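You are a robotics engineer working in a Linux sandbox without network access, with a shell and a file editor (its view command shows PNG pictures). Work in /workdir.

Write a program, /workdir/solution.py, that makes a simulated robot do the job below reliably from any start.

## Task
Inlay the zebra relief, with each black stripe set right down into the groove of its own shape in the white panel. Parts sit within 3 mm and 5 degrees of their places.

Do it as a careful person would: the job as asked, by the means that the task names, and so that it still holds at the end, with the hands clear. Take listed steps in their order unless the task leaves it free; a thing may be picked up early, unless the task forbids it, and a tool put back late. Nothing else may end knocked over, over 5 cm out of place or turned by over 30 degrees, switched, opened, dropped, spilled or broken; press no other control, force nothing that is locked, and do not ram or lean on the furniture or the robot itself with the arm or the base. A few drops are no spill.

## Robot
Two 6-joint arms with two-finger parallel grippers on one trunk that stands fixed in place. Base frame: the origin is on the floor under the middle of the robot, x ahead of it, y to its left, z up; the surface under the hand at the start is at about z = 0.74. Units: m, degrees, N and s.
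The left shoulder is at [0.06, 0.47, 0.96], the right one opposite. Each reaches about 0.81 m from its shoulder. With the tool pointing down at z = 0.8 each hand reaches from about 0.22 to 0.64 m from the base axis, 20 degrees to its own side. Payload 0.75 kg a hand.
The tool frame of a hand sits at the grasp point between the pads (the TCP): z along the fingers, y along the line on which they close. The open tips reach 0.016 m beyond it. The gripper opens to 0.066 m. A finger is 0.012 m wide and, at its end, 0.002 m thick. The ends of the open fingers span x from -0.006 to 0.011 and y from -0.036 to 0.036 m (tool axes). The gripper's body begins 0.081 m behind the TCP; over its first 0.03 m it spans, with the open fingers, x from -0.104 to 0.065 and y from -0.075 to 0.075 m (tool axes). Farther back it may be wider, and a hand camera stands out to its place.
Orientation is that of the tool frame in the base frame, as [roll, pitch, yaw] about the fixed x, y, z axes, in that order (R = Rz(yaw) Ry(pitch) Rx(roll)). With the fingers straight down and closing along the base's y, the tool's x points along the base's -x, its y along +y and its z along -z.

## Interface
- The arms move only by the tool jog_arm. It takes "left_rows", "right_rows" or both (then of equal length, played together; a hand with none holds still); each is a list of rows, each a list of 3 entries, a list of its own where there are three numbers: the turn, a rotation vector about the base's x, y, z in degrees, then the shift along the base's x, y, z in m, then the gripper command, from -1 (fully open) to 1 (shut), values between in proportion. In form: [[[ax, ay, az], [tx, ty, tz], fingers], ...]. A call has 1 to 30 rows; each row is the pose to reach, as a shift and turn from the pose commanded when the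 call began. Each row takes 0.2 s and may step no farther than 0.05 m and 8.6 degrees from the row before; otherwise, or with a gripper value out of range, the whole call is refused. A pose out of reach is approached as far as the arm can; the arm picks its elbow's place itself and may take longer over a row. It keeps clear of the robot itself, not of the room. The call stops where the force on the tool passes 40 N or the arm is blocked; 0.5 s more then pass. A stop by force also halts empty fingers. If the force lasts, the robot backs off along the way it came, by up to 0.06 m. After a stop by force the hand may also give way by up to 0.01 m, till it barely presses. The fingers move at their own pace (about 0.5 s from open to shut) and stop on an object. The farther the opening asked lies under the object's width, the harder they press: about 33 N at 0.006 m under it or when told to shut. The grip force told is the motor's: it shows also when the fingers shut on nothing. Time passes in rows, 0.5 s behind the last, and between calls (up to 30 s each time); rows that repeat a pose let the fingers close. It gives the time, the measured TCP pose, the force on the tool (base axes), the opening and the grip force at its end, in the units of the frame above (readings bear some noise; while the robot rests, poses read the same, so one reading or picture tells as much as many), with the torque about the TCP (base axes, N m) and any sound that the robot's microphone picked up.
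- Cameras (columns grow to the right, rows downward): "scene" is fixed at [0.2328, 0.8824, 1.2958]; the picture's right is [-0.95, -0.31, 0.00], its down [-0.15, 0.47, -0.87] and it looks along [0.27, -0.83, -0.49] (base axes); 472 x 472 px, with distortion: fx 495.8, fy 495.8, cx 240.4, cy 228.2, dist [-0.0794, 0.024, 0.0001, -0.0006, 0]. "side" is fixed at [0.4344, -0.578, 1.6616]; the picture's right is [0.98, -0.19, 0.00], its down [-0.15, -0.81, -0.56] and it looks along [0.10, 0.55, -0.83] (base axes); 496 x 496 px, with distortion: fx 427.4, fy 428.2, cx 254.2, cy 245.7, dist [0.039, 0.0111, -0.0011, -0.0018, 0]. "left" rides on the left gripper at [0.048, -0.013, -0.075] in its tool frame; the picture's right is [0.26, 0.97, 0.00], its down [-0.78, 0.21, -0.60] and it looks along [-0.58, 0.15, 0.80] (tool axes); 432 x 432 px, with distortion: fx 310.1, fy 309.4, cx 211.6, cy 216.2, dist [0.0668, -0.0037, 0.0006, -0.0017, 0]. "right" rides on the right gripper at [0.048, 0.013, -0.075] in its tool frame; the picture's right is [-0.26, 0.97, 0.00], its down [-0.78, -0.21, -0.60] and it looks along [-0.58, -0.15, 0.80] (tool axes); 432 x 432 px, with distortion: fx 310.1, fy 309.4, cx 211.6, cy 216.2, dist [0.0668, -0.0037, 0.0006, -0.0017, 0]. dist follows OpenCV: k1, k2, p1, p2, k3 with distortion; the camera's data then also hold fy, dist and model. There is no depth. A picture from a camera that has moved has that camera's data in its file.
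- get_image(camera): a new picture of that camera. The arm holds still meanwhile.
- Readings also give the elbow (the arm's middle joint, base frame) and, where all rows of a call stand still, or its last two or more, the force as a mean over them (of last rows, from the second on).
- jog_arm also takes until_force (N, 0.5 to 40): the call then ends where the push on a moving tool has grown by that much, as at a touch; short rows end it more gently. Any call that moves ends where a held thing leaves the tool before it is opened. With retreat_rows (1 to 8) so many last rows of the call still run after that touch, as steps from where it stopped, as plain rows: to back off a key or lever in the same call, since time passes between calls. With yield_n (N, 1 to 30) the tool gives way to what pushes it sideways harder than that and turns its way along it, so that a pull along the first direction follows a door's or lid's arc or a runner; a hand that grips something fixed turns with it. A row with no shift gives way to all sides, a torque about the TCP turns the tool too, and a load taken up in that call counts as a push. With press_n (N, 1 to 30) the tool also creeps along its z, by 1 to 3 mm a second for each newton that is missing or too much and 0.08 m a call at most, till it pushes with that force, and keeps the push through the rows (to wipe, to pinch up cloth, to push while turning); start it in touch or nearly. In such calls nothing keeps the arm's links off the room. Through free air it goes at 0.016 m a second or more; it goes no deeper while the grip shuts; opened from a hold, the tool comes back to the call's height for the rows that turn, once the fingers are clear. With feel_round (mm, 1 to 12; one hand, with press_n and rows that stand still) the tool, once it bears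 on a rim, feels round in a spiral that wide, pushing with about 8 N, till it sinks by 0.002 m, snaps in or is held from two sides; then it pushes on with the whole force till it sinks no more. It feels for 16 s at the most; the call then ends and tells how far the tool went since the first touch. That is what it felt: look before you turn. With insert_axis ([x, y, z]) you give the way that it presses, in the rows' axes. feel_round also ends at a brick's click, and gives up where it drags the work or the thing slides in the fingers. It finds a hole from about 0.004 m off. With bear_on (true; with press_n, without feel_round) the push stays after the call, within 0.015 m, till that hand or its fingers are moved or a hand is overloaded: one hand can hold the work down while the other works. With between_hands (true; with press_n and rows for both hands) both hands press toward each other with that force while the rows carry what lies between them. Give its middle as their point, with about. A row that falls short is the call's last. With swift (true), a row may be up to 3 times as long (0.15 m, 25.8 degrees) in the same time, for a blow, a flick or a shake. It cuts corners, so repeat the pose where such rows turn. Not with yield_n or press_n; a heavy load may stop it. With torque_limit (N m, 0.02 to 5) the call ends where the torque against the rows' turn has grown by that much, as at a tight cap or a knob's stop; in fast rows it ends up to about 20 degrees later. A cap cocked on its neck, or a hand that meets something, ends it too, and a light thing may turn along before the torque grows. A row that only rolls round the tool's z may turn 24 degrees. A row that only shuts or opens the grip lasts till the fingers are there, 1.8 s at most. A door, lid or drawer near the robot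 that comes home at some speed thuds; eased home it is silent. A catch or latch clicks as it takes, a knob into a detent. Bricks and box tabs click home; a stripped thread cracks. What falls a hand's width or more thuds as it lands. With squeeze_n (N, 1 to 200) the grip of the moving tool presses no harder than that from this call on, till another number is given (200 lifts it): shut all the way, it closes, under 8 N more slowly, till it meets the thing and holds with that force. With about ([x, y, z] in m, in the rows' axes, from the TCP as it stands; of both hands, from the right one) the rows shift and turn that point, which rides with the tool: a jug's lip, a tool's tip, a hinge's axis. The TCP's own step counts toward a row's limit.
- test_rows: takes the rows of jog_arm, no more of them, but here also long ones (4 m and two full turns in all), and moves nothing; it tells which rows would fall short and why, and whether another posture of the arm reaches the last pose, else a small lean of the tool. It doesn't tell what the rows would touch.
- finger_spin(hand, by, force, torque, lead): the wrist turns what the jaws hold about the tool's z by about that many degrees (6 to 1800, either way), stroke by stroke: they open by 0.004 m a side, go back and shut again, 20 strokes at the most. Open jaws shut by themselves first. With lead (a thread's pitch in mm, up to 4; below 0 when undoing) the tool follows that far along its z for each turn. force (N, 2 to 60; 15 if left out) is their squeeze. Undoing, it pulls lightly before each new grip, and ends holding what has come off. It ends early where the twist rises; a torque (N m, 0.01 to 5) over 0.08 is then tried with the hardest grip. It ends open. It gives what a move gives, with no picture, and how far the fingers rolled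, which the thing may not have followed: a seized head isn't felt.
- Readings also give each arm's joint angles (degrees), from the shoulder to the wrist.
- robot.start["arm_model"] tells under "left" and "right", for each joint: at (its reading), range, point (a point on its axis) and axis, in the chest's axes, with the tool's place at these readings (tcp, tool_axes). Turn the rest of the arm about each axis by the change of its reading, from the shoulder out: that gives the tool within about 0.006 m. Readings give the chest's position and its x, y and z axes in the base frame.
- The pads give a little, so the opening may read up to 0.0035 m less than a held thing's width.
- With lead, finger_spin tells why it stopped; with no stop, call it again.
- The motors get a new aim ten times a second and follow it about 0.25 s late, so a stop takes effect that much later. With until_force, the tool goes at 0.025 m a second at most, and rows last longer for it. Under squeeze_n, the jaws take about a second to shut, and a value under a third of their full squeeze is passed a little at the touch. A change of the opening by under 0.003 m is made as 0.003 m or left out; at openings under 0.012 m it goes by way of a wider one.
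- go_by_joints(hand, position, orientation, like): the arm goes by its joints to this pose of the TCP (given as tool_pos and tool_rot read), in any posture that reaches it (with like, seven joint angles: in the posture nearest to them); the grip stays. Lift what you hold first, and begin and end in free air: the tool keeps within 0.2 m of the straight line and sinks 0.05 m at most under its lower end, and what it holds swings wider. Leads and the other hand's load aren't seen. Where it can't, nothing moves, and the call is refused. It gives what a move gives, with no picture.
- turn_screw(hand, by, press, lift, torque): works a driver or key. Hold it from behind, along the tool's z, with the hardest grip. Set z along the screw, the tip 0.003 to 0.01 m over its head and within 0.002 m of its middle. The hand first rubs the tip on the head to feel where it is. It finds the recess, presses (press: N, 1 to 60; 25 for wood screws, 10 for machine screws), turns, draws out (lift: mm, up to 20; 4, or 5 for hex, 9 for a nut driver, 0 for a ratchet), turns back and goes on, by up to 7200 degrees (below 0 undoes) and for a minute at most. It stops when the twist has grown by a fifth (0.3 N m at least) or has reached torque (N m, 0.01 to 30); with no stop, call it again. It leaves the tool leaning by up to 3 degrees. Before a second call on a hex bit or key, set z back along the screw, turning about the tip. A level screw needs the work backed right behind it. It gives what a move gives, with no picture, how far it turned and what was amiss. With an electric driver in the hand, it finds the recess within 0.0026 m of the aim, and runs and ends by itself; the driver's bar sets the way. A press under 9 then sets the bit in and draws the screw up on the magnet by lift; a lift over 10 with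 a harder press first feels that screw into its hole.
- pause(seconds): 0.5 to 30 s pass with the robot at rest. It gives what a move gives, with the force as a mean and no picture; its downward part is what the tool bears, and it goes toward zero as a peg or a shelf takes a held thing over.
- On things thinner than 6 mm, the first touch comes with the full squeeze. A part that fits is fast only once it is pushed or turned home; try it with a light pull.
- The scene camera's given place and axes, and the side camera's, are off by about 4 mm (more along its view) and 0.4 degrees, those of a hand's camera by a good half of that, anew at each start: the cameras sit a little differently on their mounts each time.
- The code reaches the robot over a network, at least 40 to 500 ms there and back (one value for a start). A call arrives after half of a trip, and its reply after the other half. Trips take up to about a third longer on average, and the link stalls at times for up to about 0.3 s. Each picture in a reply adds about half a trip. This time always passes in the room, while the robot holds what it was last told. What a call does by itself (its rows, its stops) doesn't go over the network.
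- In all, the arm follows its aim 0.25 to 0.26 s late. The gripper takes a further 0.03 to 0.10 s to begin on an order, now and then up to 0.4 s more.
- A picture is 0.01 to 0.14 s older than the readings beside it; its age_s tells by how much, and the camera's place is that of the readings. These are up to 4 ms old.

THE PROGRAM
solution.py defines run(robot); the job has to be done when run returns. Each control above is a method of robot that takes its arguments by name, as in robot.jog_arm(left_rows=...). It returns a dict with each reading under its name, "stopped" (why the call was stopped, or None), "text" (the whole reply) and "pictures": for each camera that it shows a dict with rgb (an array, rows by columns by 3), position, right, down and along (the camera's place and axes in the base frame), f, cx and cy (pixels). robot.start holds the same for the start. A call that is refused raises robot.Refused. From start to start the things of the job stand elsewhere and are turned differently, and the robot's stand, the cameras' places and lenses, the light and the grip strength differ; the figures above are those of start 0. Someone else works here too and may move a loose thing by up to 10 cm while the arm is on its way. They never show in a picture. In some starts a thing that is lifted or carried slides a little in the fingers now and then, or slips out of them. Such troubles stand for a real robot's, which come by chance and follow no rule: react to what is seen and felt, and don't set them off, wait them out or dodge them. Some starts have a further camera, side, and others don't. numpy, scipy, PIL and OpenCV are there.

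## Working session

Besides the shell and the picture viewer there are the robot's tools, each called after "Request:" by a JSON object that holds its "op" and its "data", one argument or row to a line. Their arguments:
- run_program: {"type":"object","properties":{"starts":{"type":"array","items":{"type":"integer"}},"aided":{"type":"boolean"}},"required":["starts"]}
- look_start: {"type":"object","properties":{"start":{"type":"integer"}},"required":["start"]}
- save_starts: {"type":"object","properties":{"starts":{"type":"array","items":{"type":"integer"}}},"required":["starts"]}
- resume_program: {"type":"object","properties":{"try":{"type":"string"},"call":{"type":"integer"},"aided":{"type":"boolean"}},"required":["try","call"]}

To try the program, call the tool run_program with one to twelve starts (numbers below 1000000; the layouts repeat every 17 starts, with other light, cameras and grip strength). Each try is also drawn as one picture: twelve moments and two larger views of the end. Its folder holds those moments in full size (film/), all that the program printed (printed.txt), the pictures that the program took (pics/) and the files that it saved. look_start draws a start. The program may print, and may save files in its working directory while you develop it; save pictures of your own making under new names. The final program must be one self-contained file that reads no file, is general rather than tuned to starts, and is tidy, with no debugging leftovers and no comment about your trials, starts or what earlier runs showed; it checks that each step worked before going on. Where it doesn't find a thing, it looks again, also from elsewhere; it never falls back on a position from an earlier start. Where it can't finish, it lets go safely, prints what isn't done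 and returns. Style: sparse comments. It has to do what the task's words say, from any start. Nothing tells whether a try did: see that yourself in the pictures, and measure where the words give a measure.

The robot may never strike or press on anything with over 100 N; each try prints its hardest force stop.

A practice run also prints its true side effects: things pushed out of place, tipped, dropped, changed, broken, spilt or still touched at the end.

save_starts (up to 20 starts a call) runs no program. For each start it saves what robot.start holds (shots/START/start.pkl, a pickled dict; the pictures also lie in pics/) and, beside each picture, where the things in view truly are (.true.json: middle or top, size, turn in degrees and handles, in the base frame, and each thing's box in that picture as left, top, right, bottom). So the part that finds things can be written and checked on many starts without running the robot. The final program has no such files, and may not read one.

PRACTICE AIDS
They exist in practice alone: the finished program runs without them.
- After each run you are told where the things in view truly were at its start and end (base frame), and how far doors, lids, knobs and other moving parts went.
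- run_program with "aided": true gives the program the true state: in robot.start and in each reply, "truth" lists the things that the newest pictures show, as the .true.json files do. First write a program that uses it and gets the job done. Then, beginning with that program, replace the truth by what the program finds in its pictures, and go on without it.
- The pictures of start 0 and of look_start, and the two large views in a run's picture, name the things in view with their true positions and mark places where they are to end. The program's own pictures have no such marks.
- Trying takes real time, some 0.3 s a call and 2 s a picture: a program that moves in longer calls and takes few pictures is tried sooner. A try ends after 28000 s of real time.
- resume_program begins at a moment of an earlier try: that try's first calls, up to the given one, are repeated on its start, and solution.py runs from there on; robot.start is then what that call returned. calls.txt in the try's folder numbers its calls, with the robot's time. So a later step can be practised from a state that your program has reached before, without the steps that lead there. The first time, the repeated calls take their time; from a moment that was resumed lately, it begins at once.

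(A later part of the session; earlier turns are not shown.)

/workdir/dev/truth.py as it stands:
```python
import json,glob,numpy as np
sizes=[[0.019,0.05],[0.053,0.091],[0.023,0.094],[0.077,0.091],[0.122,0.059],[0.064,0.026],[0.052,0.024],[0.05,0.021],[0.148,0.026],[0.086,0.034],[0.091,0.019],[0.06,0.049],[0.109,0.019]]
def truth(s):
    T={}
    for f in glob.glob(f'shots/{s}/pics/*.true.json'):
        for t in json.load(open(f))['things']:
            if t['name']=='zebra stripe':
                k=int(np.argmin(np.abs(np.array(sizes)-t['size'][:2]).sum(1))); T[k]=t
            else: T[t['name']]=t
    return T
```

```bash
cd /workdir; cat src/c_vision.py src/d_kin.py src/e_arm.py
```

```text
# ---------------------------------------------------------------- vision

def sample(image, uv):
    return ndimage.map_coordinates(image, [uv[..., 1], uv[..., 0]], order=1, mode="nearest")


def camera_pose(picture):
    u, _, vt = np.linalg.svd(np.column_stack([picture["right"], picture["down"], picture["along"]]))
    return frame(u @ vt, picture["position"])


class View:
    def __init__(self, picture):
        self.rgb = np.asarray(picture["rgb"], np.float32)
        self.focal = np.array([picture["f"], picture.get("fy", picture["f"])])
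        self.centre = np.array([picture["cx"], picture["cy"]])
        self.dist = np.array(picture.get("dist", np.zeros(5)), float)
        self.pose = camera_pose(picture)
        self.hand = np.zeros(self.rgb.shape[:2], bool)

    def pixels(self, local):
        depth = np.maximum(local[..., 2], 2 * MM)
        x, y = local[..., 0] / depth, local[..., 1] / depth
        r = np.minimum(x * x + y * y, 1.5)
        k1, k2, p1, p2, k3 = self.dist
        gain = 1 + r * (k1 + r * (k2 + r * k3))
        xy = np.clip(x * y, -1, 1)
        uv = np.stack([x * gain + 2 * p1 * xy + p2 * (r + 2 * np.minimum(x * x, r)),
                       y * gain + 2 * p2 * xy + p1 * (r + 2 * np.minimum(y * y, r))], -1)
        return np.clip(uv * self.focal + self.centre, -2e4, 2e4)

    def project(self, points):
        return self.pixels((points - self.pose[:3, 3]) @ self.pose[:3, :3])

    def inside(self, uv, margin=0):
        return ((uv >= margin) & (uv <= np.array(self.hand.shape[::-1]) - 1 - margin)).all(-1)

    def at(self, mask, uv):
        """The mask's values at these pixels; true beyond the picture."""
        ij = np.clip(np.round(uv).astype(int), 0, np.array(mask.shape[::-1]) - 1)
        return mask[ij[..., 1], ij[..., 0]] | ~self.inside(uv, 1)

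    def draw(self, solids, grow=0):
        """The pixels covered by convex solids, each given by its corners."""
        mask = np.zeros(self.hand.shape, np.uint8)
        for corners in solids:
            hull = cv2.convexHull(np.round(self.project(corners) * 8).astype(np.int32))
            cv2.fillConvexPoly(mask, hull, 1, shift=3)
        if grow:
            mask = cv2.dilate(mask, cv2.getStructuringElement(cv2.MORPH_ELLIPSE, (2 * grow + 1, 2 * grow + 1)))
        return mask > 0

    def edges(self, channel, uv, normal, reach):
        """How far along each normal the best step from dark to light lies, and whether there is one."""
        steps = np.arange(-np.ceil(reach) - 2, np.ceil(reach) + 2.1, 0.5)
        line = sample(self.rgb[..., channel], uv[:, None] + steps[:, None] * normal[:, None])
        rise, light = line[:, 4:] - line[:, :-4], line[:, 5:-1]
        peak = rise[:, 1:-1]
        good = (peak >= rise[:, 2:]) & (peak > rise[:, :-2]) & (peak > 4 + 0.15 * light)
        steps = steps[3:-3]
        score = good * peak / (light + 25) * np.exp(-0.5 * (steps / reach) ** 2)
        rows, best = np.arange(len(uv)), score.argmax(1)
        a, b, c = (rise[rows, best + i] for i in range(3))
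        return steps[best] + 0.25 * (a - c) / np.minimum(a - 2 * b + c, -1e-6) + EDGE_BIAS, good[rows, best]


EDGE_BIAS = 0.2


class Fit:
    """The pose of a model whose outline lies on the edges in the views.

    `spread` tells how far it may stray from `guess`: turns about and shifts along its own axes.
    """

    def __init__(self, model, views, guess, spread, reaches, hidden=None, start=None):
        self.pose = guess if start is None else start
        hidden = hidden or [view.hand for view in views]
        prior = np.diag(1 / np.square(spread))
        for reach in reaches:
            parts = [self.measure(model, view, mask, reach) for view, mask in zip(views, hidden)]
            slope, offset, found, width = (np.concatenate(part) for part in zip(*parts))
            strayed, step = untwist(inverse(guess) @ self.pose), np.zeros(6)
            for _ in range(4):
                weight = found / (1 + ((offset - slope @ step) / width) ** 2) ** 2 / (2 * width) ** 2
                self.information = slope.T @ (slope * weight[:, None]) + prior
                step = np.linalg.solve(self.information, slope.T @ (weight * offset) - prior @ strayed)
            self.pose = self.pose @ twist(step)
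        self.misses = np.where(found, np.abs(offset - slope @ step), np.inf)
        self.count = int((self.misses < 1).sum())
        self.share = self.count / max(len(found), 1)

    def measure(self, model, view, hidden, reach):
        points, tangents, outward = model.outline(view, self.pose)
        to_camera = inverse(view.pose) @ self.pose
        local = apply(to_camera, points)
        uv = view.pixels(local)
        slopes = np.stack([view.pixels(local + 1e-5 * axis) - uv for axis in to_camera[:3, :3].T], -1) / 1e-5
        normal = unit(np.einsum("nij,nj->ni", slopes, tangents))[:, ::-1] * [1, -1]
        gradient = np.einsum("ni,nij->nj", normal, slopes)
        facing = np.sign((gradient * outward).sum(1))[:, None]
        normal, gradient = normal * facing, gradient * facing
        usable = view.inside(uv, 3) & ~view.at(hidden, uv + 2.5 * normal) & ~view.at(view.hand, uv)
        points, uv, normal, gradient = points[usable], uv[usable], normal[usable], gradient[usable]
        pixels = np.clip(reach * view.focal[0] / np.median(local[usable, 2]), 2, 30) if usable.any() else 2
        offset, found = view.edges(model.channel, uv, normal, pixels)
        return np.c_[np.cross(points, gradient), gradient], offset, found, np.full(len(uv), pixels / 3)


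def spread(tilt, yaw, slide, rise):
    return np.array([tilt * DEG, tilt * DEG, yaw * DEG, slide * MM, slide * MM, rise * MM])


def grid(x, y, z):
    return np.stack(np.broadcast_arrays(x[:, None], y[None], z), -1)


def relief(image, valid):
    blur = lambda a: cv2.GaussianBlur(a.astype(np.float32), (0, 0), 2.5)
    return (np.clip(image - blur(image * valid) / (blur(valid) + 1e-6), -0.3, 0.3) * valid).astype(np.float32)


def panel_guesses(view, yaws, cell=4 * MM):
    """Likely poses of the panel, by matching its pattern against the picture seen from above."""
    xs, ys = np.arange(0.1, 0.9, cell), np.arange(-0.5, 0.6, cell)
    uv = view.project(grid(xs, ys, PANEL_TOP))
    valid = ~view.at(view.hand, uv)
    seen = relief(np.log(sample(view.rgb[..., 2], uv) + 10), valid)
    half = int(norm(PANEL_HALF) / cell) + 3
    found = []
    for yaw in yaws:
        pattern = np.zeros((2 * half + 1,) * 2, np.uint8)
        for rings, value in (([BORDER], 255), (GROOVES, 0)):
            rings = [(ring @ turn(2, yaw)[:2, :2].T / cell + half)[:, ::-1] * 16 for ring in rings]
            cv2.fillPoly(pattern, [np.round(ring).astype(np.int32) for ring in rings], value, cv2.LINE_AA, 4)
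        pattern = relief(pattern / 300, np.ones(pattern.shape))
        match = cv2.filter2D(seen, -1, pattern, borderType=cv2.BORDER_CONSTANT)
        i, j = np.unravel_index(match.argmax(), match.shape)
        found.append((match[i, j], flat(xs[i], ys[j], yaw, PANEL_TOP)))
    return [pose for _, pose in sorted(found, key=lambda f: -f[0])[:4]]


def track_panel(view, guess, hidden=None, rough=False):
    reaches = np.array([9, 9, 7, 7, 5, 5, 3, 2, 1, 0.6] if rough else [4, 3, 2, 1, 0.6]) * MM
    fit = Fit(PANEL, [view], guess, spread(4, 5, 20, 10), reaches, None if hidden is None else [hidden])
    fit.good = fit.count > 60 and fit.share > 0.55
    return fit


# ---------------------------------------------------------------- arms

UPPER_ARM, FOREARM, HAND, CRANK = 0.3059, 0.300, 0.1997, 11.31 * DEG
SIGN = {"left": -1, "right": 1}
LOWEST = np.array([-170, -95, 32, -170, 10, -171]) * DEG
HIGHEST = np.array([170, 69, 170, 170, 122, 171]) * DEG


def shoulder(side):
    return np.array([0.06, -0.47 * SIGN[side], 0.96])


def forward(side, q):
    s = SIGN[side]
    upper = frame(p=shoulder(side)) @ turn(2, s * q[..., 0]) @ turn(1, q[..., 1] + CRANK) @ shift(z=UPPER_ARM)
    wrist = upper @ turn(1, q[..., 2] - CRANK) @ shift(z=FOREARM)
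    return wrist @ turn(2, s * q[..., 3]) @ turn(1, q[..., 4]) @ turn(2, s * q[..., 5]) @ shift(z=HAND)


def joints(side, T):
    """Elbow-up joint angles for a tool pose (or poses); the arm is stretched toward one beyond reach."""
    s = SIGN[side]
    w = T[..., :3, 3] - HAND * T[..., :3, 2] - shoulder(side)
    d = np.clip(norm(w), 0.01, UPPER_ARM + FOREARM - 1e-9)
    waist = np.arctan2(w[..., 1], w[..., 0])
    slope = np.arctan2(norm(w[..., :2]), w[..., 2])
    upper = slope - np.arccos((UPPER_ARM ** 2 + d * d - FOREARM ** 2) / (2 * UPPER_ARM * d)) - CRANK
    fore = slope + np.arccos((FOREARM ** 2 + d * d - UPPER_ARM ** 2) / (2 * FOREARM * d))
    M = turn(1, -fore) @ turn(2, -waist) @ T
    return np.stack([s * waist, upper, fore - upper, s * np.arctan2(M[..., 1, 2], M[..., 0, 2]),
                     np.arccos(np.clip(M[..., 2, 2], -1, 1)), s * np.arctan2(M[..., 2, 1], -M[..., 2, 0])], -1)


class Calibration:
    """Joint offsets and the true seats of an arm and its camera, learnt from views of the panel."""
    SPREAD = np.r_[np.array([1.5, 1, 1, 3, 3, 3]) * DEG, spread(0.3, 0.3, 12, 6), spread(0.25, 0.25, 2.5, 2.5)]
    NOISE = spread(0.05, 0.05, 0.2, 0.2)

    def __init__(self, side, mount):
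        self.side, self.drawn_mount = side, mount
        self.adopt(np.zeros(18))

    def adopt(self, values):
        self.values, self.offsets = values, values[:6]
        self.seat = shift(*shoulder(self.side)) @ twist(values[6:12]) @ shift(*-shoulder(self.side))
        self.mount = twist(values[12:]) @ self.drawn_mount

    def tool(self, q):
        return self.seat @ forward(self.side, q + self.offsets)

    def joints(self, tool):
        return joints(self.side, inverse(self.seat) @ tool) - self.offsets

    def learn(self, sightings):
        """Fits pairs of read joint angles and true camera poses; returns the worst miss."""
        q, cameras = map(np.array, zip(*sightings))

        def misses(scaled):
            self.adopt(scaled * self.SPREAD)
            error = inverse(self.tool(q)) @ cameras @ inverse(self.mount)
            return np.c_[Rotation.from_matrix(error[:, :3, :3]).as_rotvec(), error[:, :3, 3]]

        best = optimize.least_squares(lambda x: np.r_[(misses(x) / self.NOISE).ravel(), x], self.values / self.SPREAD)
        return norm(misses(best.x)[:, 3:]).max()


class Trouble(Exception):
    """A step didn't work out."""


def stretch(q):
    return UPPER_ARM * np.sin(q[..., 1] + CRANK) + FOREARM * np.sin(q[..., 1] + q[..., 2])


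def sag(q):
    """How far the joints' aims must lie from where they are to rest, against gravity."""
    return np.array([0, -2.9 * stretch(q), -0.27, 0, 0, 0]) * DEG


def lag(q):
    """How far friction lets each joint trail its aim."""
    return np.array([0.14, max(0.9, 2.35 * stretch(q)), 0.4, 0.17, 0.25, 0.19]) * DEG


def tips(tool):
    return tool[..., :3, 3] + tool[..., :3, :3] @ TIP


def tool_at(tip, yaw, lean=0.0, tilt=0.0):
    return downward(tip, yaw, lean, tilt) @ shift(*-TIP)


class Arm:
    """Moves to true tool poses, leading each joint by the lag that its friction causes."""
    SPAN = 0.594

    def __init__(self, robot, side):
        self.robot, self.side = robot, side
        self.read(robot.start)
        mount = inverse(forward(side, self.q)) @ camera_pose(robot.start["pictures"][side])
        self.model = Calibration(side, mount)
        self.aim = self.q + sag(self.q)
        self.grip = -1.0
        self.fence = 0.55

    def read(self, reply):
        rotation = Rotation.from_euler("xyz", reply[self.side + "_tool_rot"], degrees=True).as_matrix()
        self.q = joints(self.side, frame(rotation, reply[self.side + "_tool_pos"]))
        self.opening = reply[self.side + "_gripper_width"]
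        self.reply = reply  #DBG

    @property
    def tool(self):
        return self.model.tool(self.q)

    def slack(self, tools):
        """How far the joint nearest to its limit is from it."""
        q = self.model.joints(tools)
        return np.minimum(q - LOWEST, HIGHEST - q).min(-1)

    def look(self):
        view = View(self.robot.get_image(camera=self.side)["pictures"][self.side])
        view.q = joints(self.side, view.pose @ inverse(self.model.drawn_mount))
        view.opening = self.opening
        view.side = self.side  #DBG
        return self.place(view)

    def place(self, view):
        view.tool = self.model.tool(view.q)
        view.pose = view.tool @ self.model.mount
        view.hand = view.draw([apply(view.tool, part) for part in fingers(view.opening)], 4)
        return view

    def send(self, aims, touching=False):
        """Plays joint aims as rows; raises Trouble where the robot cuts them short."""
        steps = []
        for a, b in zip([self.aim, *aims], aims):
            change = untwist(inverse(forward(self.side, a)) @ forward(self.side, b))
            count = int(max(norm(change[:3]) / (8.3 * DEG), norm(change[3:]) / (47 * MM))) + 1
            steps += list(np.linspace(a, b, count + 1)[1:])
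        for first in range(0, len(steps), 30):
            batch, origin, before = steps[first:first + 30], forward(self.side, self.aim), self.q
            rows = [[Rotation.from_matrix(T[:3, :3] @ origin[:3, :3].T).as_rotvec(degrees=True).tolist(),
                     (T - origin)[:3, 3].tolist(), self.grip] for T in forward(self.side, np.array(batch))]
            reply = self.robot.jog_arm(**{self.side + "_rows": rows})
            self.read(reply)
            MOVES.append((self.side, touching, before, self.aim, np.array(batch), self.q, reply["time_s"]))  #DBG
            rest, band = self.q + sag(self.q), lag(self.q)
            if reply["stopped"] or "short" in reply["text"]:
                print('STOP', reply["stopped"], reply["text"][:300])  #DBG
                self.aim = rest
                raise Trouble(f"the {self.side} arm was stopped: {reply['stopped'] or 'out of reach'}")
            self.aim = batch[-1]
            if not touching and first + 30 >= len(steps):
                lead = np.clip(self.aim - rest, -band, band)
                moved = (self.q - before) * np.sign(lead) > 0.15 * DEG
                self.aim = rest + np.where(moved & (np.abs(lead) > band / 2), band * np.sign(lead), lead)

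    def follow(self, tools, touching=False):
        path = self.model.joints(np.array(tools))
        path[:, 5] = np.clip(np.unwrap(np.r_[self.q[5], path[:, 5]])[1:], -174 * DEG, 174 * DEG)
        lead, aims = self.aim - self.q - sag(self.q), []
        for a, b in zip([self.q, *path], path):
            lead = np.clip(lead + lag(b) * (b - a) / (0.06 * DEG), -lag(b), lag(b))
            aims.append(b + sag(b) + lead)
        self.send(aims + aims[-1:], touching)

    def within_reach(self, tools):
        wrist = apply(inverse(self.model.seat), tools[..., :3, 3] - HAND * tools[..., :3, 2]) - shoulder(self.side)
        radius = norm(wrist[..., :2])
        excess = np.maximum(radius - np.sqrt(self.SPAN ** 2 - wrist[..., 2] ** 2), 0)
        return frame(p=-(excess / radius)[..., None] * wrist * [1, 1, 0]).reshape(tools.shape) @ tools

    def overhang(self, tools):
        """How far the gripper's body reaches beyond the fence, behind which the leaflet stands."""
        body = apply(tools, BODY)
        return (body[..., 0] - self.fence - 0.15 * (body[..., 2] - TABLE)).max(-1)

    def line(self, start, goal, step):
        """Tool poses that take the fingertips straight to a goal, turning the way that the wrist allows."""
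        angles, change = attitude(start), wrapped(attitude(goal) - attitude(start))
        rolls = self.model.joints(np.array([start, goal]))[:, [0, 5]] * SIGN[self.side]
        expected = (rolls[1] - rolls[0]) @ [1, -1]
        change[0] = expected + wrapped(change[0] - expected)
        count = int(max(norm(tips(goal) - tips(start)) / step, norm(change) / (7 * DEG))) + 1
        share = np.arange(1, count + 1)[:, None] / count
        return tool_at(tips(start) + share * (tips(goal) - tips(start)), *(angles + share * change).T)

    def move(self, goal, step=10 * MM, touching=False):
        self.follow(self.line(self.tool, goal, step), touching)

    def travel(self, goal):
        """Goes up, across and down, clear of the things on the table."""
        start = self.tool
        a, b = (raised(T, max(0, CRUISE - tips(T)[2])) for T in (start, goal))
        across = self.line(a, b, 30 * MM)
        beyond, row = self.overhang(across), np.arange(1, len(across) + 1)
        allowed = np.maximum(np.maximum(self.overhang(a) - row * 0.01, beyond[-1] - (len(across) - row) * 0.01), 0)
        across = frame(p=np.outer(np.maximum(beyond - allowed, 0), [-1, 0, 0])) @ across
        rise = [*self.line(start, a, 15 * MM), a] if tips(start)[2] < CRUISE - 8 * MM else []
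        fall = [b, *self.line(b, goal, 10 * MM)] if tips(goal)[2] < CRUISE - 1 * MM else []
        self.follow([*rise, *self.within_reach(across[:-1]), b, *fall])

    def watch(self, point, distance, yaw, lean, tilt=0.0):
        """The reachable pose nearest to one that shows a point between the fingertips."""
        tool = tool_at(point, yaw, lean, tilt)
        ray = (tool @ self.model.mount)[:3, 3] - point
        tool = shift(*ray * max(distance / norm(ray) - 1, (CRUISE - point[2]) / ray[2])) @ tool
        return self.within_reach(shift(-max(self.overhang(tool), 0)) @ tool)

        self.grip = float(np.clip(1 - opening / (33 * MM), -1, 1))

    def set_fingers(self, opening):
        self.set_grip(opening)
        self.send([self.aim], touching=True)
```

```bash
cd /workdir; cat dev/base.py dev/ih2.py dev/x4.py dev/sv1.py
```

```text
import sys,time,pickle,os,glob,json; sys.path.insert(0,'dev')
exec(''.join(open(f).read() for f in sorted(glob.glob('src/[a-z]_*.py'))))
from mont import mont
from truth import truth
np.set_printoptions(suppress=True,linewidth=220,precision=2)
def mount(side):
    s=SIGN[side]; R=np.array([[-.256*s,.967,0],[-.776,-.205*s,-.596],[-.576,-.153*s,.803]]).T; u,_,v=np.linalg.svd(R)
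    return frame(u@v,[.0477,.0127*s,-.0751])
def calviews(run):
    f=f'dev/cv_{run}.pkl'
    P,log=pickle.load(open(f'runs/{run}/log.pkl','rb')); D=pickle.load(open('dev/k1.pkl','rb')); V=[]
    for side in SIGN:
        c=Calibration(side,mount(side)); c.learn([(joints(side,o['read']),o['P']@o['cam']) for o in D[run,side]])
        for l in log:
            if l['kind']=='pic' and l['side']==side:
                v=View(l['pic']); v.q=joints(side,v.pose@inverse(mount(side))); t=c.tool(v.q); v.pose=t@c.mount; v.side=side
                v.hand=v.draw([apply(t,f) for f in fingers(0.066)],5); V.append(v)
    return shift(*P),V
def truepose(t,k):
    return flat(*t['centre'][:2],(t['yaw']+90)*DEG,TABLE)@shift(*-(GROOVES[k].max(0)+GROOVES[k].min(0))/2)
exec(open('dev/ih1.py').read().split('P,LOG=')[0])
old=View.edges
def contours(self,channel,uv,normal,reach):
    steps=np.arange(-np.ceil(reach)-4,np.ceil(reach)+4.1,0.5)
    at=uv[:,None]+steps[:,None]*normal[:,None]; side=normal[:,None,::-1]*[1,-1]
    line=np.stack([sum(sample(self.rgb[...,c],at+d*side) for d in(-1.5,0,1.5))/3 for c in range(3)],-1)
    rise=line[:,4:]-line[:,:-4]
    sharp=rise[:,4:-4]-RAMP*(rise[:,8:]+rise[:,:-8])
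    light=line[:,6:-6].mean(-1)
    st=norm(sharp)/np.sqrt(3); st=np.where((sharp*rise[:,4:-4]).sum(-1)>0,st,0)
    peak=st[:,1:-1]; light=light[:,1:-1]; up=np.where(sharp[:,1:-1].sum(-1)>0,1,NEG)
    good=(peak>=st[:,2:])&(peak>st[:,:-2])&(peak>THR+.04*light)
    steps=steps[7:-7]
    score=good*up*np.sqrt(peak/(light+25))*np.exp(-.5*(steps/reach)**2)
    rows,best=np.arange(len(uv)),score.argmax(1)
    a,b,c=(st[rows,best+i] for i in range(3))
    return steps[best]+.25*(a-c)/np.minimum(a-2*b+c,-1e-6)+EDGE_BIAS,good[rows,best]
RAMP,NEG,THR=.5,.6,3
P,LOG=pickle.load(open('runs/011_start3/log.pkl','rb')); P=shift(.492,.055,PANEL_TOP)
ims=[]
for k in (7,1,8):
    vs=[mk(d) for tag,j,d in LOG if j==k and tag in('over','down')]
    g=min(grasps(k),key=lambda g:norm(untwist(inverse(P@STRIPES[k].seat@shift(z=.025)@g)@vs[0].tool)/U))
    for n,v in enumerate(vs):
        v.hand=v.draw([apply(v.tool,p) for p in fingers(v.opening)],3); o=''
        for e in (old,contours):
            View.edges=e
            f=Fit(STRIPES[k],[v],v.tool@inverse(g),spread(1.5,2,1.5,1),np.array([3,2,1.5,1,.7,.5])*MM); o+=f' | {f.count} {f.share:.2f} {untwist(g@inverse(v.tool)@f.pose)/U}'
        print(k,o)
        if n in(0,7):
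            Z=2.5; im=cv2.resize((255*(v.rgb/255)**.6).astype(np.uint8)[...,::-1],None,fx=Z,fy=Z,interpolation=cv2.INTER_CUBIC)
            p=v.project(apply(f.pose,STRIPES[k].outline(v,f.pose)[0]))
            for q in p: cv2.circle(im,tuple(np.round((q+.5)*Z-.5).astype(int)),2,(0,0,255),-1)
            ims.append(im[:900,200:850])
    print(np.sqrt(np.diag(np.linalg.inv(f.information)))/U)
cv2.imwrite('view/t.png',np.vstack([np.hstack(ims[0::2]),np.hstack(ims[1::2])]))
exec_=None
def calibrate(arm,P):
    s=SIGN[arm.side]; S=[]; V=[]
    for r,az,z,yaw,lean,tilt in [(.33,50,.95,0,-15,0),(.47,40,.86,-60,-20,10),(.52,60,.84,50,-10,-12),(.52,30,.86,-110,-5,0),(.6,45,.82,0,25,0),(.55,50,.84,120,-15,12)]:
        p=shoulder(arm.side)+r*np.array([np.cos(az*DEG),s*np.sin(az*DEG),0]); p[2]=z
        T=downward(p,s*(az-yaw)*DEG,lean*DEG,s*tilt*DEG)
        if not arm.reaches(T): print('skip',arm.model.joints(T)/DEG); continue
        arm.go(T); v=arm.look()
        f=track_panel(v,P,rough=True)
        if not f.good: f=max((track_panel(v,g,rough=True) for g in panel_guesses(v,np.arange(-9,10,3)*DEG)),key=lambda f:f.count)
        if f.good:
            S.append((v.q,P@inverse(f.pose)@v.pose)); w=arm.model.learn(S)/MM
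    print(w,arm.model.values/np.r_[[DEG]*9,[MM]*3,[DEG]*3,[MM]*3])
U=np.array([DEG]*3+[MM]*3)
def err(arm,T): return np.r_[Rotation.from_matrix(arm.tool[:3,:3]@T[:3,:3].T).as_rotvec()/DEG,(arm.tool-T)[:3,3]/MM]
SIZES=[[0.019,0.05],[0.053,0.091],[0.023,0.094],[0.077,0.091],[0.122,0.059],[0.064,0.026],[0.052,0.024],[0.05,0.021],[0.148,0.026],[0.086,0.034],[0.091,0.019],[0.06,0.049],[0.109,0.019]]
def truth(reply):
    T={}
    for t in reply['truth']:
        if t['name']=='zebra stripe':
            k=int(np.argmin(np.abs(np.array(SIZES)-t['size'][:2]).sum(1)))
            T[k]=flat(*t['centre'][:2],(t['yaw']+90)*DEG,TABLE)@shift(*-(GROOVES[k].max(0)+GROOVES[k].min(0))/2)@shift(*STRIPES[k].centre)
    return T
def grasps(k):
    line=STRIPES[k].line[2:-2]; mid=(line[1:]+line[:-1])/2; d=line[1:]-line[:-1]
    for m,e in zip(mid,d):
        for flip in (0,1):
            for lean in range(-30,41,5):
                yield norm(m)/.01+abs(lean)/5, downward(m+[0,0,.007+.005*abs(np.sin(lean*DEG))],np.arctan2(e[1],e[0])+flip*np.pi,lean*DEG)@shift(-.0023,0,-.016)
def snap(a,tag,k):
    v=a.look(); LOG.append((tag,k,v.__dict__)); return v
def dither_path(n=24):
    t=np.arange(1,n+1)/n; ph=t*2*np.pi*3; r=np.minimum(1+2.5*t,3*(1-t)/.15+0)*MM
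    return np.c_[r*np.cos(ph),r*np.sin(ph),r/MM*.5*DEG*np.sin(ph*1.6)]
def run(robot):
    P=shift(*[t['centre'] for t in robot.start['truth'] if 'panel' in t['name']][0])@shift(z=.011); X=truth(robot.start)
    A={k:Arm(robot,k) for k in SIGN}; park=lambda k:downward([.28,-.42*SIGN[k],1.0],0)
    A['right'].go(park('right')); a=A['left']; calibrate(a,P); done={}; rng=np.random.default_rng(1)
    for k in (7,1,8):
        seat=P@STRIPES[k].seat
        G=[(c+3*norm(((seat@g@shift(.04))-P)[:2,3]/PANEL_HALF),g) for c,g in grasps(k) if a.reaches(X[k]@g) and a.reaches(seat@g) and a.reaches(shift(z=.04)@seat@g)]
        if not G: print('no grasp',k); continue
        c,g=min(G,key=lambda g:g[0]); print('grasp',c,g[:3,3]/MM,np.arccos(-g[2,2])/DEG)
        a.go(shift(z=.02)@a.tool); a.grip=-1; a.go(shift(z=.04)@X[k]@g); v=snap(a,'hover',k)
        f=Fit(STRIPES[k],[v],X[k],spread(.3,3,3,.5),np.array([3,2,1.5,1,.7])*MM); print(k,'hover',f.count,f.share,untwist(inverse(X[k])@f.pose)/U); x=f.pose
        a.set_opening(.034); a.go(shift(z=.015)@x@g,15*MM); a.go(x@g,6*MM); print(' at',err(a,x@g))
        a.set_opening(0); print(' closed',err(a,x@g),a.opening,a.reply['left_gripper_force']); held=inverse(g)
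        held=held@shift((inverse(a.tool@held)@x)[0,3]*0)
        h=inverse(a.tool)@x; h[1,3]=held[1,3]; held=h
        a.go(shift(z=.055)@a.tool,15*MM)
        for trial in range(18):
            mode=trial%3
            if mode==0: an=rng.uniform(0,6.28); off=flat(.002*np.cos(an),.002*np.sin(an),rng.normal()*.7*DEG,0)
            a.go(shift(z=.025)@seat@inverse(held),20*MM); v=snap(a,'over',k)
            f=Fit(STRIPES[k],[v],v.tool@held,spread(1,2,1,.5),np.array([3,2,1.5,1,.7])*MM); h2=inverse(v.tool)@f.pose
            hid=v.hand|v.draw(np.vstack([STRIPES[j].solids(p) for j,p in {**done,k:f.pose}.items()]),2)
            fp=track_panel(v,P,hid); print('   hand',f.count,round(f.share,2),untwist(inverse(held)@h2)/U,'panel',fp.count,round(fp.share,2),untwist(inverse(seat)@fp.pose@STRIPES[k].seat)/U)
            if trial==0: held=h2
            if fp.good: P=flat(*fp.pose[:2,3],heading(fp.pose),PANEL_TOP); s2=fp.pose@STRIPES[k].seat; seat=flat(*s2[:2,3],heading(s2),PANEL_TOP-DEPTH); P=seat@inverse(STRIPES[k].seat)
            T=seat@off@inverse(held); E=lambda:untwist(inverse(seat)@a.tool@held)/U
            a.go(shift(z=.008)@T,5*MM); e0=E(); t0=a.reply['time_s']
            if mode==2:
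                r=robot.jog_arm(left_rows=[[[0,0,0],[0,0,0],1.0]]*2,press_n=6,feel_round=4,insert_axis=[0,0,-1]); a.read(r); a.aim=a.q+sag(a.q); print('     ',r['stopped'],r['text'].split('\n')[0][:300]); e1=e0
                if trial==2: print(r['text'])
            else:
                a.go(shift(z=-.002)@T,3*MM,True); e1=E()
                if mode==0:
                    path=a.model.joints(np.array([seat@off@flat(x,y,w,-.002)@inverse(held) for x,y,w in dither_path()])); q=a.q; a.q=path[-1]; a.aim0=a.aim
                    aims=a.aims_for(path); a.q=q; a.send(aims,True)
                else:
                    S=a.tool@held; use=[0,3,4,5]
                    J=np.array([untwist(inverse(S)@a.model.tool(a.q+1e-4*np.eye(6)[j])@held)/1e-4 for j in use]).T*np.array([.02,.02,.1,1,1,.3])[:,None]
                    dq=np.zeros((24,6)); dq[:,use]=np.linalg.lstsq(J,np.array([[0,0,w*.1,x,y,0] for x,y,w in dither_path()]).T,rcond=None)[0].T
                    lead=np.clip(np.diff(dq,axis=0,prepend=0*dq[:1])/(.05*DEG),-1,1)*a.LAG; base=a.aim.copy(); base[use]=(a.model.joints(T)+sag(a.q))[use]
                    a.send(list(base+dq+lead),True)
            print(k,mode,'pre',e0[2:],'touch',e1[2:],'end',E(),a.reply['left_wrist_force'],round(a.reply['time_s']-t0,1),'OK' if E()[5]<2 else 'FAIL')
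            if trial<17: a.go(shift(z=.012)@a.tool,5*MM)
        snap(a,'down',k)
        a.set_opening(a.opening+.008); a.go(shift(z=.04)@a.tool,8*MM); a.set_opening(.066); snap(a,'after',k); done[k]=seat
    pickle.dump((P,LOG),open('log.pkl','wb'))
from base import *
class R: start=pickle.load(open('shots/0/start.pkl','rb'))
A={s:Arm(R,s) for s in SIGN}
T=tool_at(np.array([.4,.1,.8]),.7,.3,-.2); print(attitude(T),tips(T))
a=A['left']
for s in SIGN:
  a=A[s]
  for y0,y1 in((0,170),(-170,170),(100,-100),(60,-150)):
    st,g=tool_at(np.array([.4,-SIGN[s]*.3,.8]),y0*DEG,.3),tool_at(np.array([.45,0,.8]),y1*DEG,.3)
    q=a.model.joints(a.within_reach(a.line(st,g,.03))); print(s,y0,y1,(a.model.joints(st)[5]/DEG).round(),(q[::3,5]/DEG).round(),(a.model.joints(g)[5]/DEG).round())
a=A['left']; a.fence=.57
v=View(R.start['pictures']['left']); v.q=a.q; v.opening=.066; a.place(v); hand=v.draw([apply(v.tool,p) for p in fingers(.066)],12)
hand[:10]=hand[-10:]=True; hand[:,:10]=hand[:,-10:]=True
xs,ys=np.arange(.17,.79,.02),np.arange(-.04,.6,.02); G=grid(xs,ys,.749).reshape(-1,3)
W=np.where((G[:,0]>.6)&(G[:,1]<.12),0,1.)*np.where(norm((G-shoulder('left'))[:,:2])>.76,0,1)*np.where((G[:,0]>.4)&(G[:,1]<.05),0,1)
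rng=np.random.default_rng(0); C=[]
for i in range(6000):
    p=[round(rng.uniform(.2,.75),2),round(rng.uniform(0,.6),2),round(rng.uniform(.26,.36),2),int(rng.integers(-12,12)*15),int(rng.integers(-6,2)*5)]
    T=a.watch(np.r_[p[:2],.74],p[2],p[3]*DEG,p[4]*DEG)
    if a.slack(T)<0 or abs(a.model.joints(T)[5])>100*DEG: continue
    v.pose=T@a.model.mount; d=G-v.pose[:3,3]; ok=~v.at(hand,v.project(G))&(d@v.pose[:3,2]>0)
    ang=np.arccos(-d[:,2]/norm(d)); C.append((p,ok*np.clip((55*DEG-ang)/(20*DEG),0,1)*np.clip(.33/norm(d),0,1)))
M=np.array([c[1] for c in C]); print(M.shape)
val=lambda c:((1-np.exp(-1.6*c))*W).sum(-1)/W.sum()
for n in (4,5,6):
    S=list(rng.integers(0,len(C),n))
    for it in range(8*n):
        S.pop(0); S.append(int(val(M[S].sum(0)+M).argmax()))
    c=M[S].sum(0); print(n,val(c),[C[i][0] for i in S],((c<.5)*W).sum()/W.sum(),((c<1.2)*W).sum()/W.sum())
    if n>4: print('\n'.join(''.join(' ' if w==0 else str(int(min(x*2,9))) for x,w in zip(r,ww)) for r,ww in zip(c.reshape(len(xs),-1)[::-2,::-1],W.reshape(len(xs),-1)[::-2,::-1])))
```

View /workdir/start0/pics/000_scene.png

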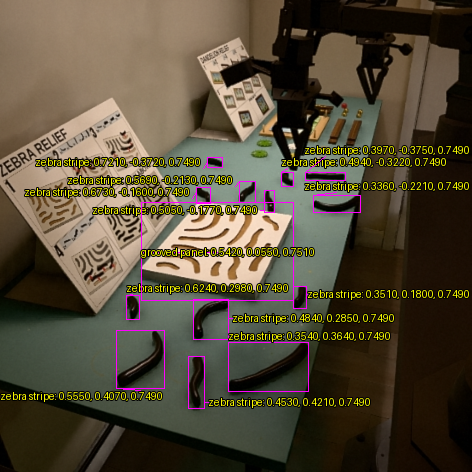

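```bash
cd /workdir; cat dev/lay.py dev/plot.py dev/mont.py dev/truth.py; cat shots/0/pics/*scene.true.json | head -c 2500; ls shots/0 shots/0/pics; ls runs/011_start3; tail -30 runs/011_start3/printed.txt
```

```text
import sys; sys.path.insert(0,'dev')
import numpy as np, cv2, pickle
from truth import truth
from kin import Rz
g,nodes=pickle.load(open('dev/m5.pkl','rb'))
def outline(nodes,g):
    t=np.gradient(nodes,axis=0); t/=np.linalg.norm(t,axis=1,keepdims=True); n=np.c_[-t[:,1],t[:,0]]
    h=np.linspace(g[0],g[1],len(nodes))
    c=np.vstack([nodes[0]-t[0]*g[4],nodes[0]-t[0]*g[2],nodes,nodes[-1]+t[-1]*g[6],nodes[-1]+t[-1]*g[8]])
    h=np.r_[g[5],g[3],h,g[7],g[9]]; n=np.vstack([n[0],n[0],n,n[-1],n[-1]])
    return np.vstack([c-h[:,None]*n,(c+h[:,None]*n)[::-1]])
O=[outline(n,g)/1000 for n in nodes]
S=480
def px(P): P=np.asarray(P); return np.c_[(0.56-P[:,1])*S,(0.86-P[:,0])*S]
ims=[]
for s in range(17):
    T=truth(s); im=np.full((int(0.66*S),int(1.14*S),3),235,np.uint8)
    for sy in (0.47,-0.47):
        c=px([[0.06,sy]])[0]; cv2.circle(im,tuple(c.astype(int)),int(0.59*S),(180,180,255),1)
    for k,t in T.items():
        R=Rz(np.radians(t['yaw']+90))[:2,:2]
        if isinstance(k,int):
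            o=O[k]-(O[k].max(0)+O[k].min(0))/2
            cv2.fillPoly(im,[(px(o@R.T+t['centre'][:2])*16).astype(np.int32)],(0,0,0),cv2.LINE_AA,4)
            cv2.putText(im,str(k),tuple((px([t['centre'][:2]])[0]+[6,-4]).astype(int)),0,0.4,(0,0,255))
        else:
            b=np.array([[1,1],[1,-1],[-1,-1],[-1,1]])*np.array(t['size'][:2])[::-1]/2
            cv2.polylines(im,[px(b@R.T+t['centre'][:2]).astype(np.int32)],True,(200,0,0) if 'panel' in k else (0,150,0))
            if 'panel' in k:
                for o in O: cv2.polylines(im,[px(o+t['centre'][:2]).astype(np.int32)],True,(100,150,200))
    cv2.putText(im,str(s),(5,18),0,0.6,(0,0,0),2); cv2.rectangle(im,(0,0),(im.shape[1]-1,im.shape[0]-1),(0,0,0))
    ims.append(im)
    if s==0: print({k:(t['centre'],t['size'],t['yaw']) for k,t in T.items() if not isinstance(k,int)})
ims.append(ims[0]*0)
cv2.imwrite('view/t.png',np.vstack([np.hstack(ims[i:i+3]) for i in range(0,18,3)]))
import cv2,numpy as np
COL=[(200,0,0),(0,140,0),(0,0,220),(0,160,200),(180,0,180),(160,160,0),(0,0,0)]
def plot(series,title='',w=560,h=330,dots=True):
    im=np.full((h,w,3),255,np.uint8)
    X=np.concatenate([s[0] for s in series]); Y=np.concatenate([s[1] for s in series])
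    x0,x1,y0,y1=X.min(),X.max()+1e-9,Y.min(),Y.max()+1e-9
    f=lambda x,y:np.c_[45+(np.asarray(x)-x0)/(x1-x0)*(w-55),h-22-(np.asarray(y)-y0)/(y1-y0)*(h-42)]
    for t in np.linspace(0,1,5):
        p=f([x0+t*(x1-x0)],[y0+t*(y1-y0)])[0].astype(int)
        cv2.line(im,(p[0],18),(p[0],h-22),(225,)*3); cv2.line(im,(45,p[1]),(w-10,p[1]),(225,)*3)
        cv2.putText(im,'%.3g'%(x0+t*(x1-x0)),(p[0]-15,h-6),0,0.38,(0,0,0)); cv2.putText(im,'%.3g'%(y0+t*(y1-y0)),(1,p[1]+4),0,0.38,(0,0,0))
    for i,s in enumerate(series):
        p=f(s[0],s[1]); cv2.polylines(im,[(p*16).astype(np.int32)],False,COL[i%7],1,cv2.LINE_AA,4)
        if dots:
            for q in p: cv2.circle(im,tuple(q.astype(int)),2,COL[i%7],-1)
    cv2.putText(im,title,(50,13),0,0.45,(0,0,0)); return im
def grid(ims,path,cols=3):
    ims=list(ims)
    while len(ims)%cols: ims.append(np.full_like(ims[0],255))
    cv2.imwrite(path,np.vstack([np.hstack(ims[i:i+cols]) for i in range(0,len(ims),cols)]))
import cv2,numpy as np
def mont(ims,path,cols=5,size=400,labels=None):
    out=[]
    for i,im in enumerate(ims):
        im=cv2.resize(im,(size,int(size*im.shape[0]/im.shape[1])),interpolation=cv2.INTER_AREA if size<im.shape[1] else cv2.INTER_CUBIC).copy()
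        if im.ndim==2: im=cv2.cvtColor(im,cv2.COLOR_GRAY2BGR)
        cv2.putText(im,str(labels[i] if labels is not None else i),(5,18),0,0.55,(0,255,255),2)
        out.append(im)
    while len(out)%cols: out.append(np.zeros_like(out[0]))
    cv2.imwrite(path,np.vstack([np.hstack(out[i:i+cols]) for i in range(0,len(out),cols)]))
import json,glob,numpy as np
sizes=[[0.019,0.05],[0.053,0.091],[0.023,0.094],[0.077,0.091],[0.122,0.059],[0.064,0.026],[0.052,0.024],[0.05,0.021],[0.148,0.026],[0.086,0.034],[0.091,0.019],[0.06,0.049],[0.109,0.019]]
def truth(s):
    T={}
    for f in glob.glob(f'shots/{s}/pics/*.true.json'):
        for t in json.load(open(f))['things']:
            if t['name']=='zebra stripe':
                k=int(np.argmin(np.abs(np.array(sizes)-t['size'][:2]).sum(1))); T[k]=t
            else: T[t['name']]=t
    return T
{"time_s": 0.0, "things": [{"name": "zebra stripe", "centre": [0.624, 0.298, 0.749], "size": [0.019, 0.05, 0.018], "yaw": -145.0, "tilt": 0, "foot_top_z": [0.74, 0.758], "box": [126, 295, 139, 319]}, {"name": "zebra stripe", "centre": [0.484, 0.285, 0.749], "size": [0.053, 0.091, 0.018], "yaw": 12.0, "tilt": 0, "foot_top_z": [0.74, 0.758], "box": [193, 299, 228, 339]}, {"name": "zebra stripe", "centre": [0.569, -0.213, 0.749], "size": [0.023, 0.094, 0.018], "yaw": -11.0, "tilt": 0, "foot_top_z": [0.74, 0.758], "box": [239, 181, 255, 202]}, {"name": "zebra stripe", "centre": [0.555, 0.407, 0.749], "size": [0.077, 0.091, 0.018], "yaw": -41.0, "tilt": 0, "foot_top_z": [0.74, 0.758], "box": [116, 330, 164, 388]}, {"name": "zebra stripe", "centre": [0.336, -0.221, 0.749], "size": [0.122, 0.059, 0.018], "yaw": -133.0, "tilt": 0, "foot_top_z": [0.74, 0.758], "box": [313, 195, 360, 212]}, {"name": "zebra stripe", "centre": [0.494, -0.322, 0.749],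 "size": [0.064, 0.026, 0.018], "yaw": 113.0, "tilt": 0, "foot_top_z": [0.74, 0.758], "box": [281, 172, 293, 186]}, {"name": "zebra stripe", "centre": [0.721, -0.372, 0.749], "size": [0.052, 0.024, 0.018], "yaw": -32.0, "tilt": 0, "foot_top_z": [0.74, 0.758], "box": [207, 157, 222, 167]}, {"name": "zebra stripe", "centre": [0.351, 0.18, 0.749], "size": [0.05, 0.021, 0.018], "yaw": 79.0, "tilt": 0, "foot_top_z": [0.74, 0.758], "box": [293, 286, 306, 308]}, {"name": "zebra stripe", "centre": [0.354, 0.364, 0.749], "size": [0.148, 0.026, 0.018], "yaw": -129.0, "tilt": 0, "foot_top_z": [0.74, 0.758], "box": [228, 342, 308, 391]}, {"name": "zebra stripe", "centre": [0.453, 0.421, 0.749], "size": [0.086, 0.034, 0.018], "yaw": 96.0, "tilt": 0, "foot_top_z": [0.74, 0.758], "box": [188, 356, 204, 408]}, {"name": "zebra stripe", "centre": [0.505, -0.177, 0.749], "size": [0.091, 0.019, 0.018], "yaw": -65.0, "tilt": 0, "foot_top_z": [0.74, 0.758], "box": [264, 190, 274, 212]}, {"name": "zebra stripe", "centre": [0.673, -0.16, 0.749], "size": [0.06, 0.049, 0.018], "yaw": -84.0, "tilt": 0, "foot_top_z": [0.74, 0.758], "box": [196, 187, 210, 203]}, {"name": "zebra stripe", "centre": [0.397, -0.375, 0.749], "size": [0.109, 0.019, 0.018], "yaw": -165.0, "tilt": 0, "foot_top_z": [0.74, 0.758], "box": [305, 172, 345, 180]}, {"name": "grooved panel", "centre": [0.542, 0.055, 0.751], "size": [0.3, 0.23, 0.022], "yaw": -90.0, "tilt": 0, "foot_top_z": [0.74, 0.762], "box": [141, 202, 293, 300]}]}shots/0:
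pics
start.pkl

shots/0/pics:
000_left.json
000_left.png
000_left.true.json
000_right.json
000_right.png
000_right.true.json
000_scene.json
000_scene.png
000_scene.true.json
000_side.json
000_side.png
000_side.true.json
calls.txt
film
film.png
log.pkl
pics
printed.txt
solution.py
left_joint angles: [47.6, 64.8, 0.0, 35.2, 6.7, 71.1, -47.0]
left_elbow: [0.2598, 0.2
   hand 14 0.45 [ 0.11 -0.04 -0.77 -0.11 -0.13  0.  ] panel 25 0.17 [ 0.75  1.74  2.29  3.94 -0.66 -5.06]
8 1 pre [-0.64  4.24 -0.73 16.66] touch [-0.84  2.45  0.43  3.18] end [-0.47 -0.29 -0.58  1.71  0.1   3.07] [18.7, -20.6, 9.0] 7.6 FAIL
   hand 14 0.45 [ 0.09 -0.04 -0.64 -0.04 -0.12 -0.  ] panel 27 0.16 [ 1.3   2.48  1.4  -0.64  1.56  3.9 ]
      None time_s: 767.9
8 2 pre [-0.65  2.11 -1.02 15.26] touch [-0.65  2.11 -1.02 15.26] end [-2.38 -1.12 -1.65  9.04  0.32  2.97] [-7.7, 5.2, 9.1] 18.4 FAIL
   hand 15 0.47 [ 0.22 -0.05 -1.59 -0.29 -0.22 -0.  ] panel 11 0.09 [-0.44  0.41  1.55  1.65 -1.3  -1.69]
8 0 pre [ 1.7   0.33 -2.35 11.58] touch [ 1.66  2.44 -5.28  4.33] end [-0.29 -0.33  1.73  0.47 -3.95  2.71] [22.5, -25.7, -0.9] 7.2 FAIL
   hand 13 0.42 [ 0.06  0.01 -0.53  0.18 -0.07  0.01] panel 25 0.15 [-0.23  2.21 -0.06 -0.78  3.72  4.1 ]
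8 1 pre [ 1.53  1.69 -3.14 13.9 ] touch [ 1.77  1.64 -3.69  2.61] end [-0.19 -0.04  1.67  0.04 -3.22  2.8 ] [3.4, -4.2, 6.4] 7.4 FAIL
STOP stopped in row 4 (left hand): the force on the tool passed its limit at 40 N (the readings are from after the stop); the commanded pose is now the measured one time_s: 792.5
left_tool_pos: [0.4632, -0.0087, 0.7942]
left_tool_rot: [178.1, 11.0, 89.4]
left_wrist_force: [1.1, -0.8, -0.1]
left_wrist_torque: [0.11, -0.01, -0.01]
left_gripper_width: 0.012
left_gripper_force: 32.9
left_joint angles: [48.0, 64.6, 0.0, 34.0, 6.3, 72.1, -44.0]
left_elbow: [0.258, 0.
   hand 14 0.45 [ 0.1  -0.03 -0.72 -0.06 -0.11  0.  ] panel 17 0.12 [-0.9   1.95  0.97 -0.17  0.29  2.54]
      None time_s: 812.8
8 2 pre [ 1.57  0.48 -2.08 10.27] touch [ 1.57  0.48 -2.08 10.27] end [-1.7  -1.02  0.01  6.46 -1.57  2.47] [14.2, -18.7, 12.2] 18.0 FAIL
   hand 15 0.47 [ 0.19 -0.03 -1.4  -0.13 -0.18  0.  ] panel 17 0.13 [-1.62  1.32  2.69  2.55 -2.72 -0.59]
8 0 pre [ 0.74  4.01 -2.18 12.7 ] touch [ 0.48  3.6  -3.11  3.13] end [-0.64 -0.5   0.56  3.67 -4.28  3.25] [20.2, -22.7, -3.7] 7.2 FAIL
   hand 15 0.47 [ 0.16  0.13 -0.78  0.21 -0.09  0.03] panel 27 0.15 [ 0.64  2.22  0.74 -0.79  2.28  4.19]
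8 1 pre [ 0.2  -1.78  1.76  9.68] touch [ 0.52  4.77 -2.93  2.46] end [-0.65 -0.69  0.5   4.63 -2.89  2.25] [15.8, -16.8, 7.0] 7.2 FAIL
   hand 15 0.47 [ 0.06  0.06 -0.49  0.3  -0.04  0.02] panel 25 0.14 [ 0.37  2.39  0.54 -0.63  2.71  3.96]
      None time_s: 857.9
8 2 pre [ 0.29  1.63 -1.75 12.82] touch [ 0.29  1.63 -1.75 12.82] end [-2.13 -0.87 -0.91  7.65 -0.53  2.04] [0.4, -2.9, 10.3] 18.3 FAIL
```

```bash
cd /workdir; python dev/lay.py; python - <<'E'
import cv2
im=cv2.imread('/workdir/view/t.png'); print(im.shape)
E
```

```text
{'grooved panel': ([0.542, 0.055, 0.751], [0.3, 0.23, 0.022], -90.0)}
(1896, 1641, 3)
```

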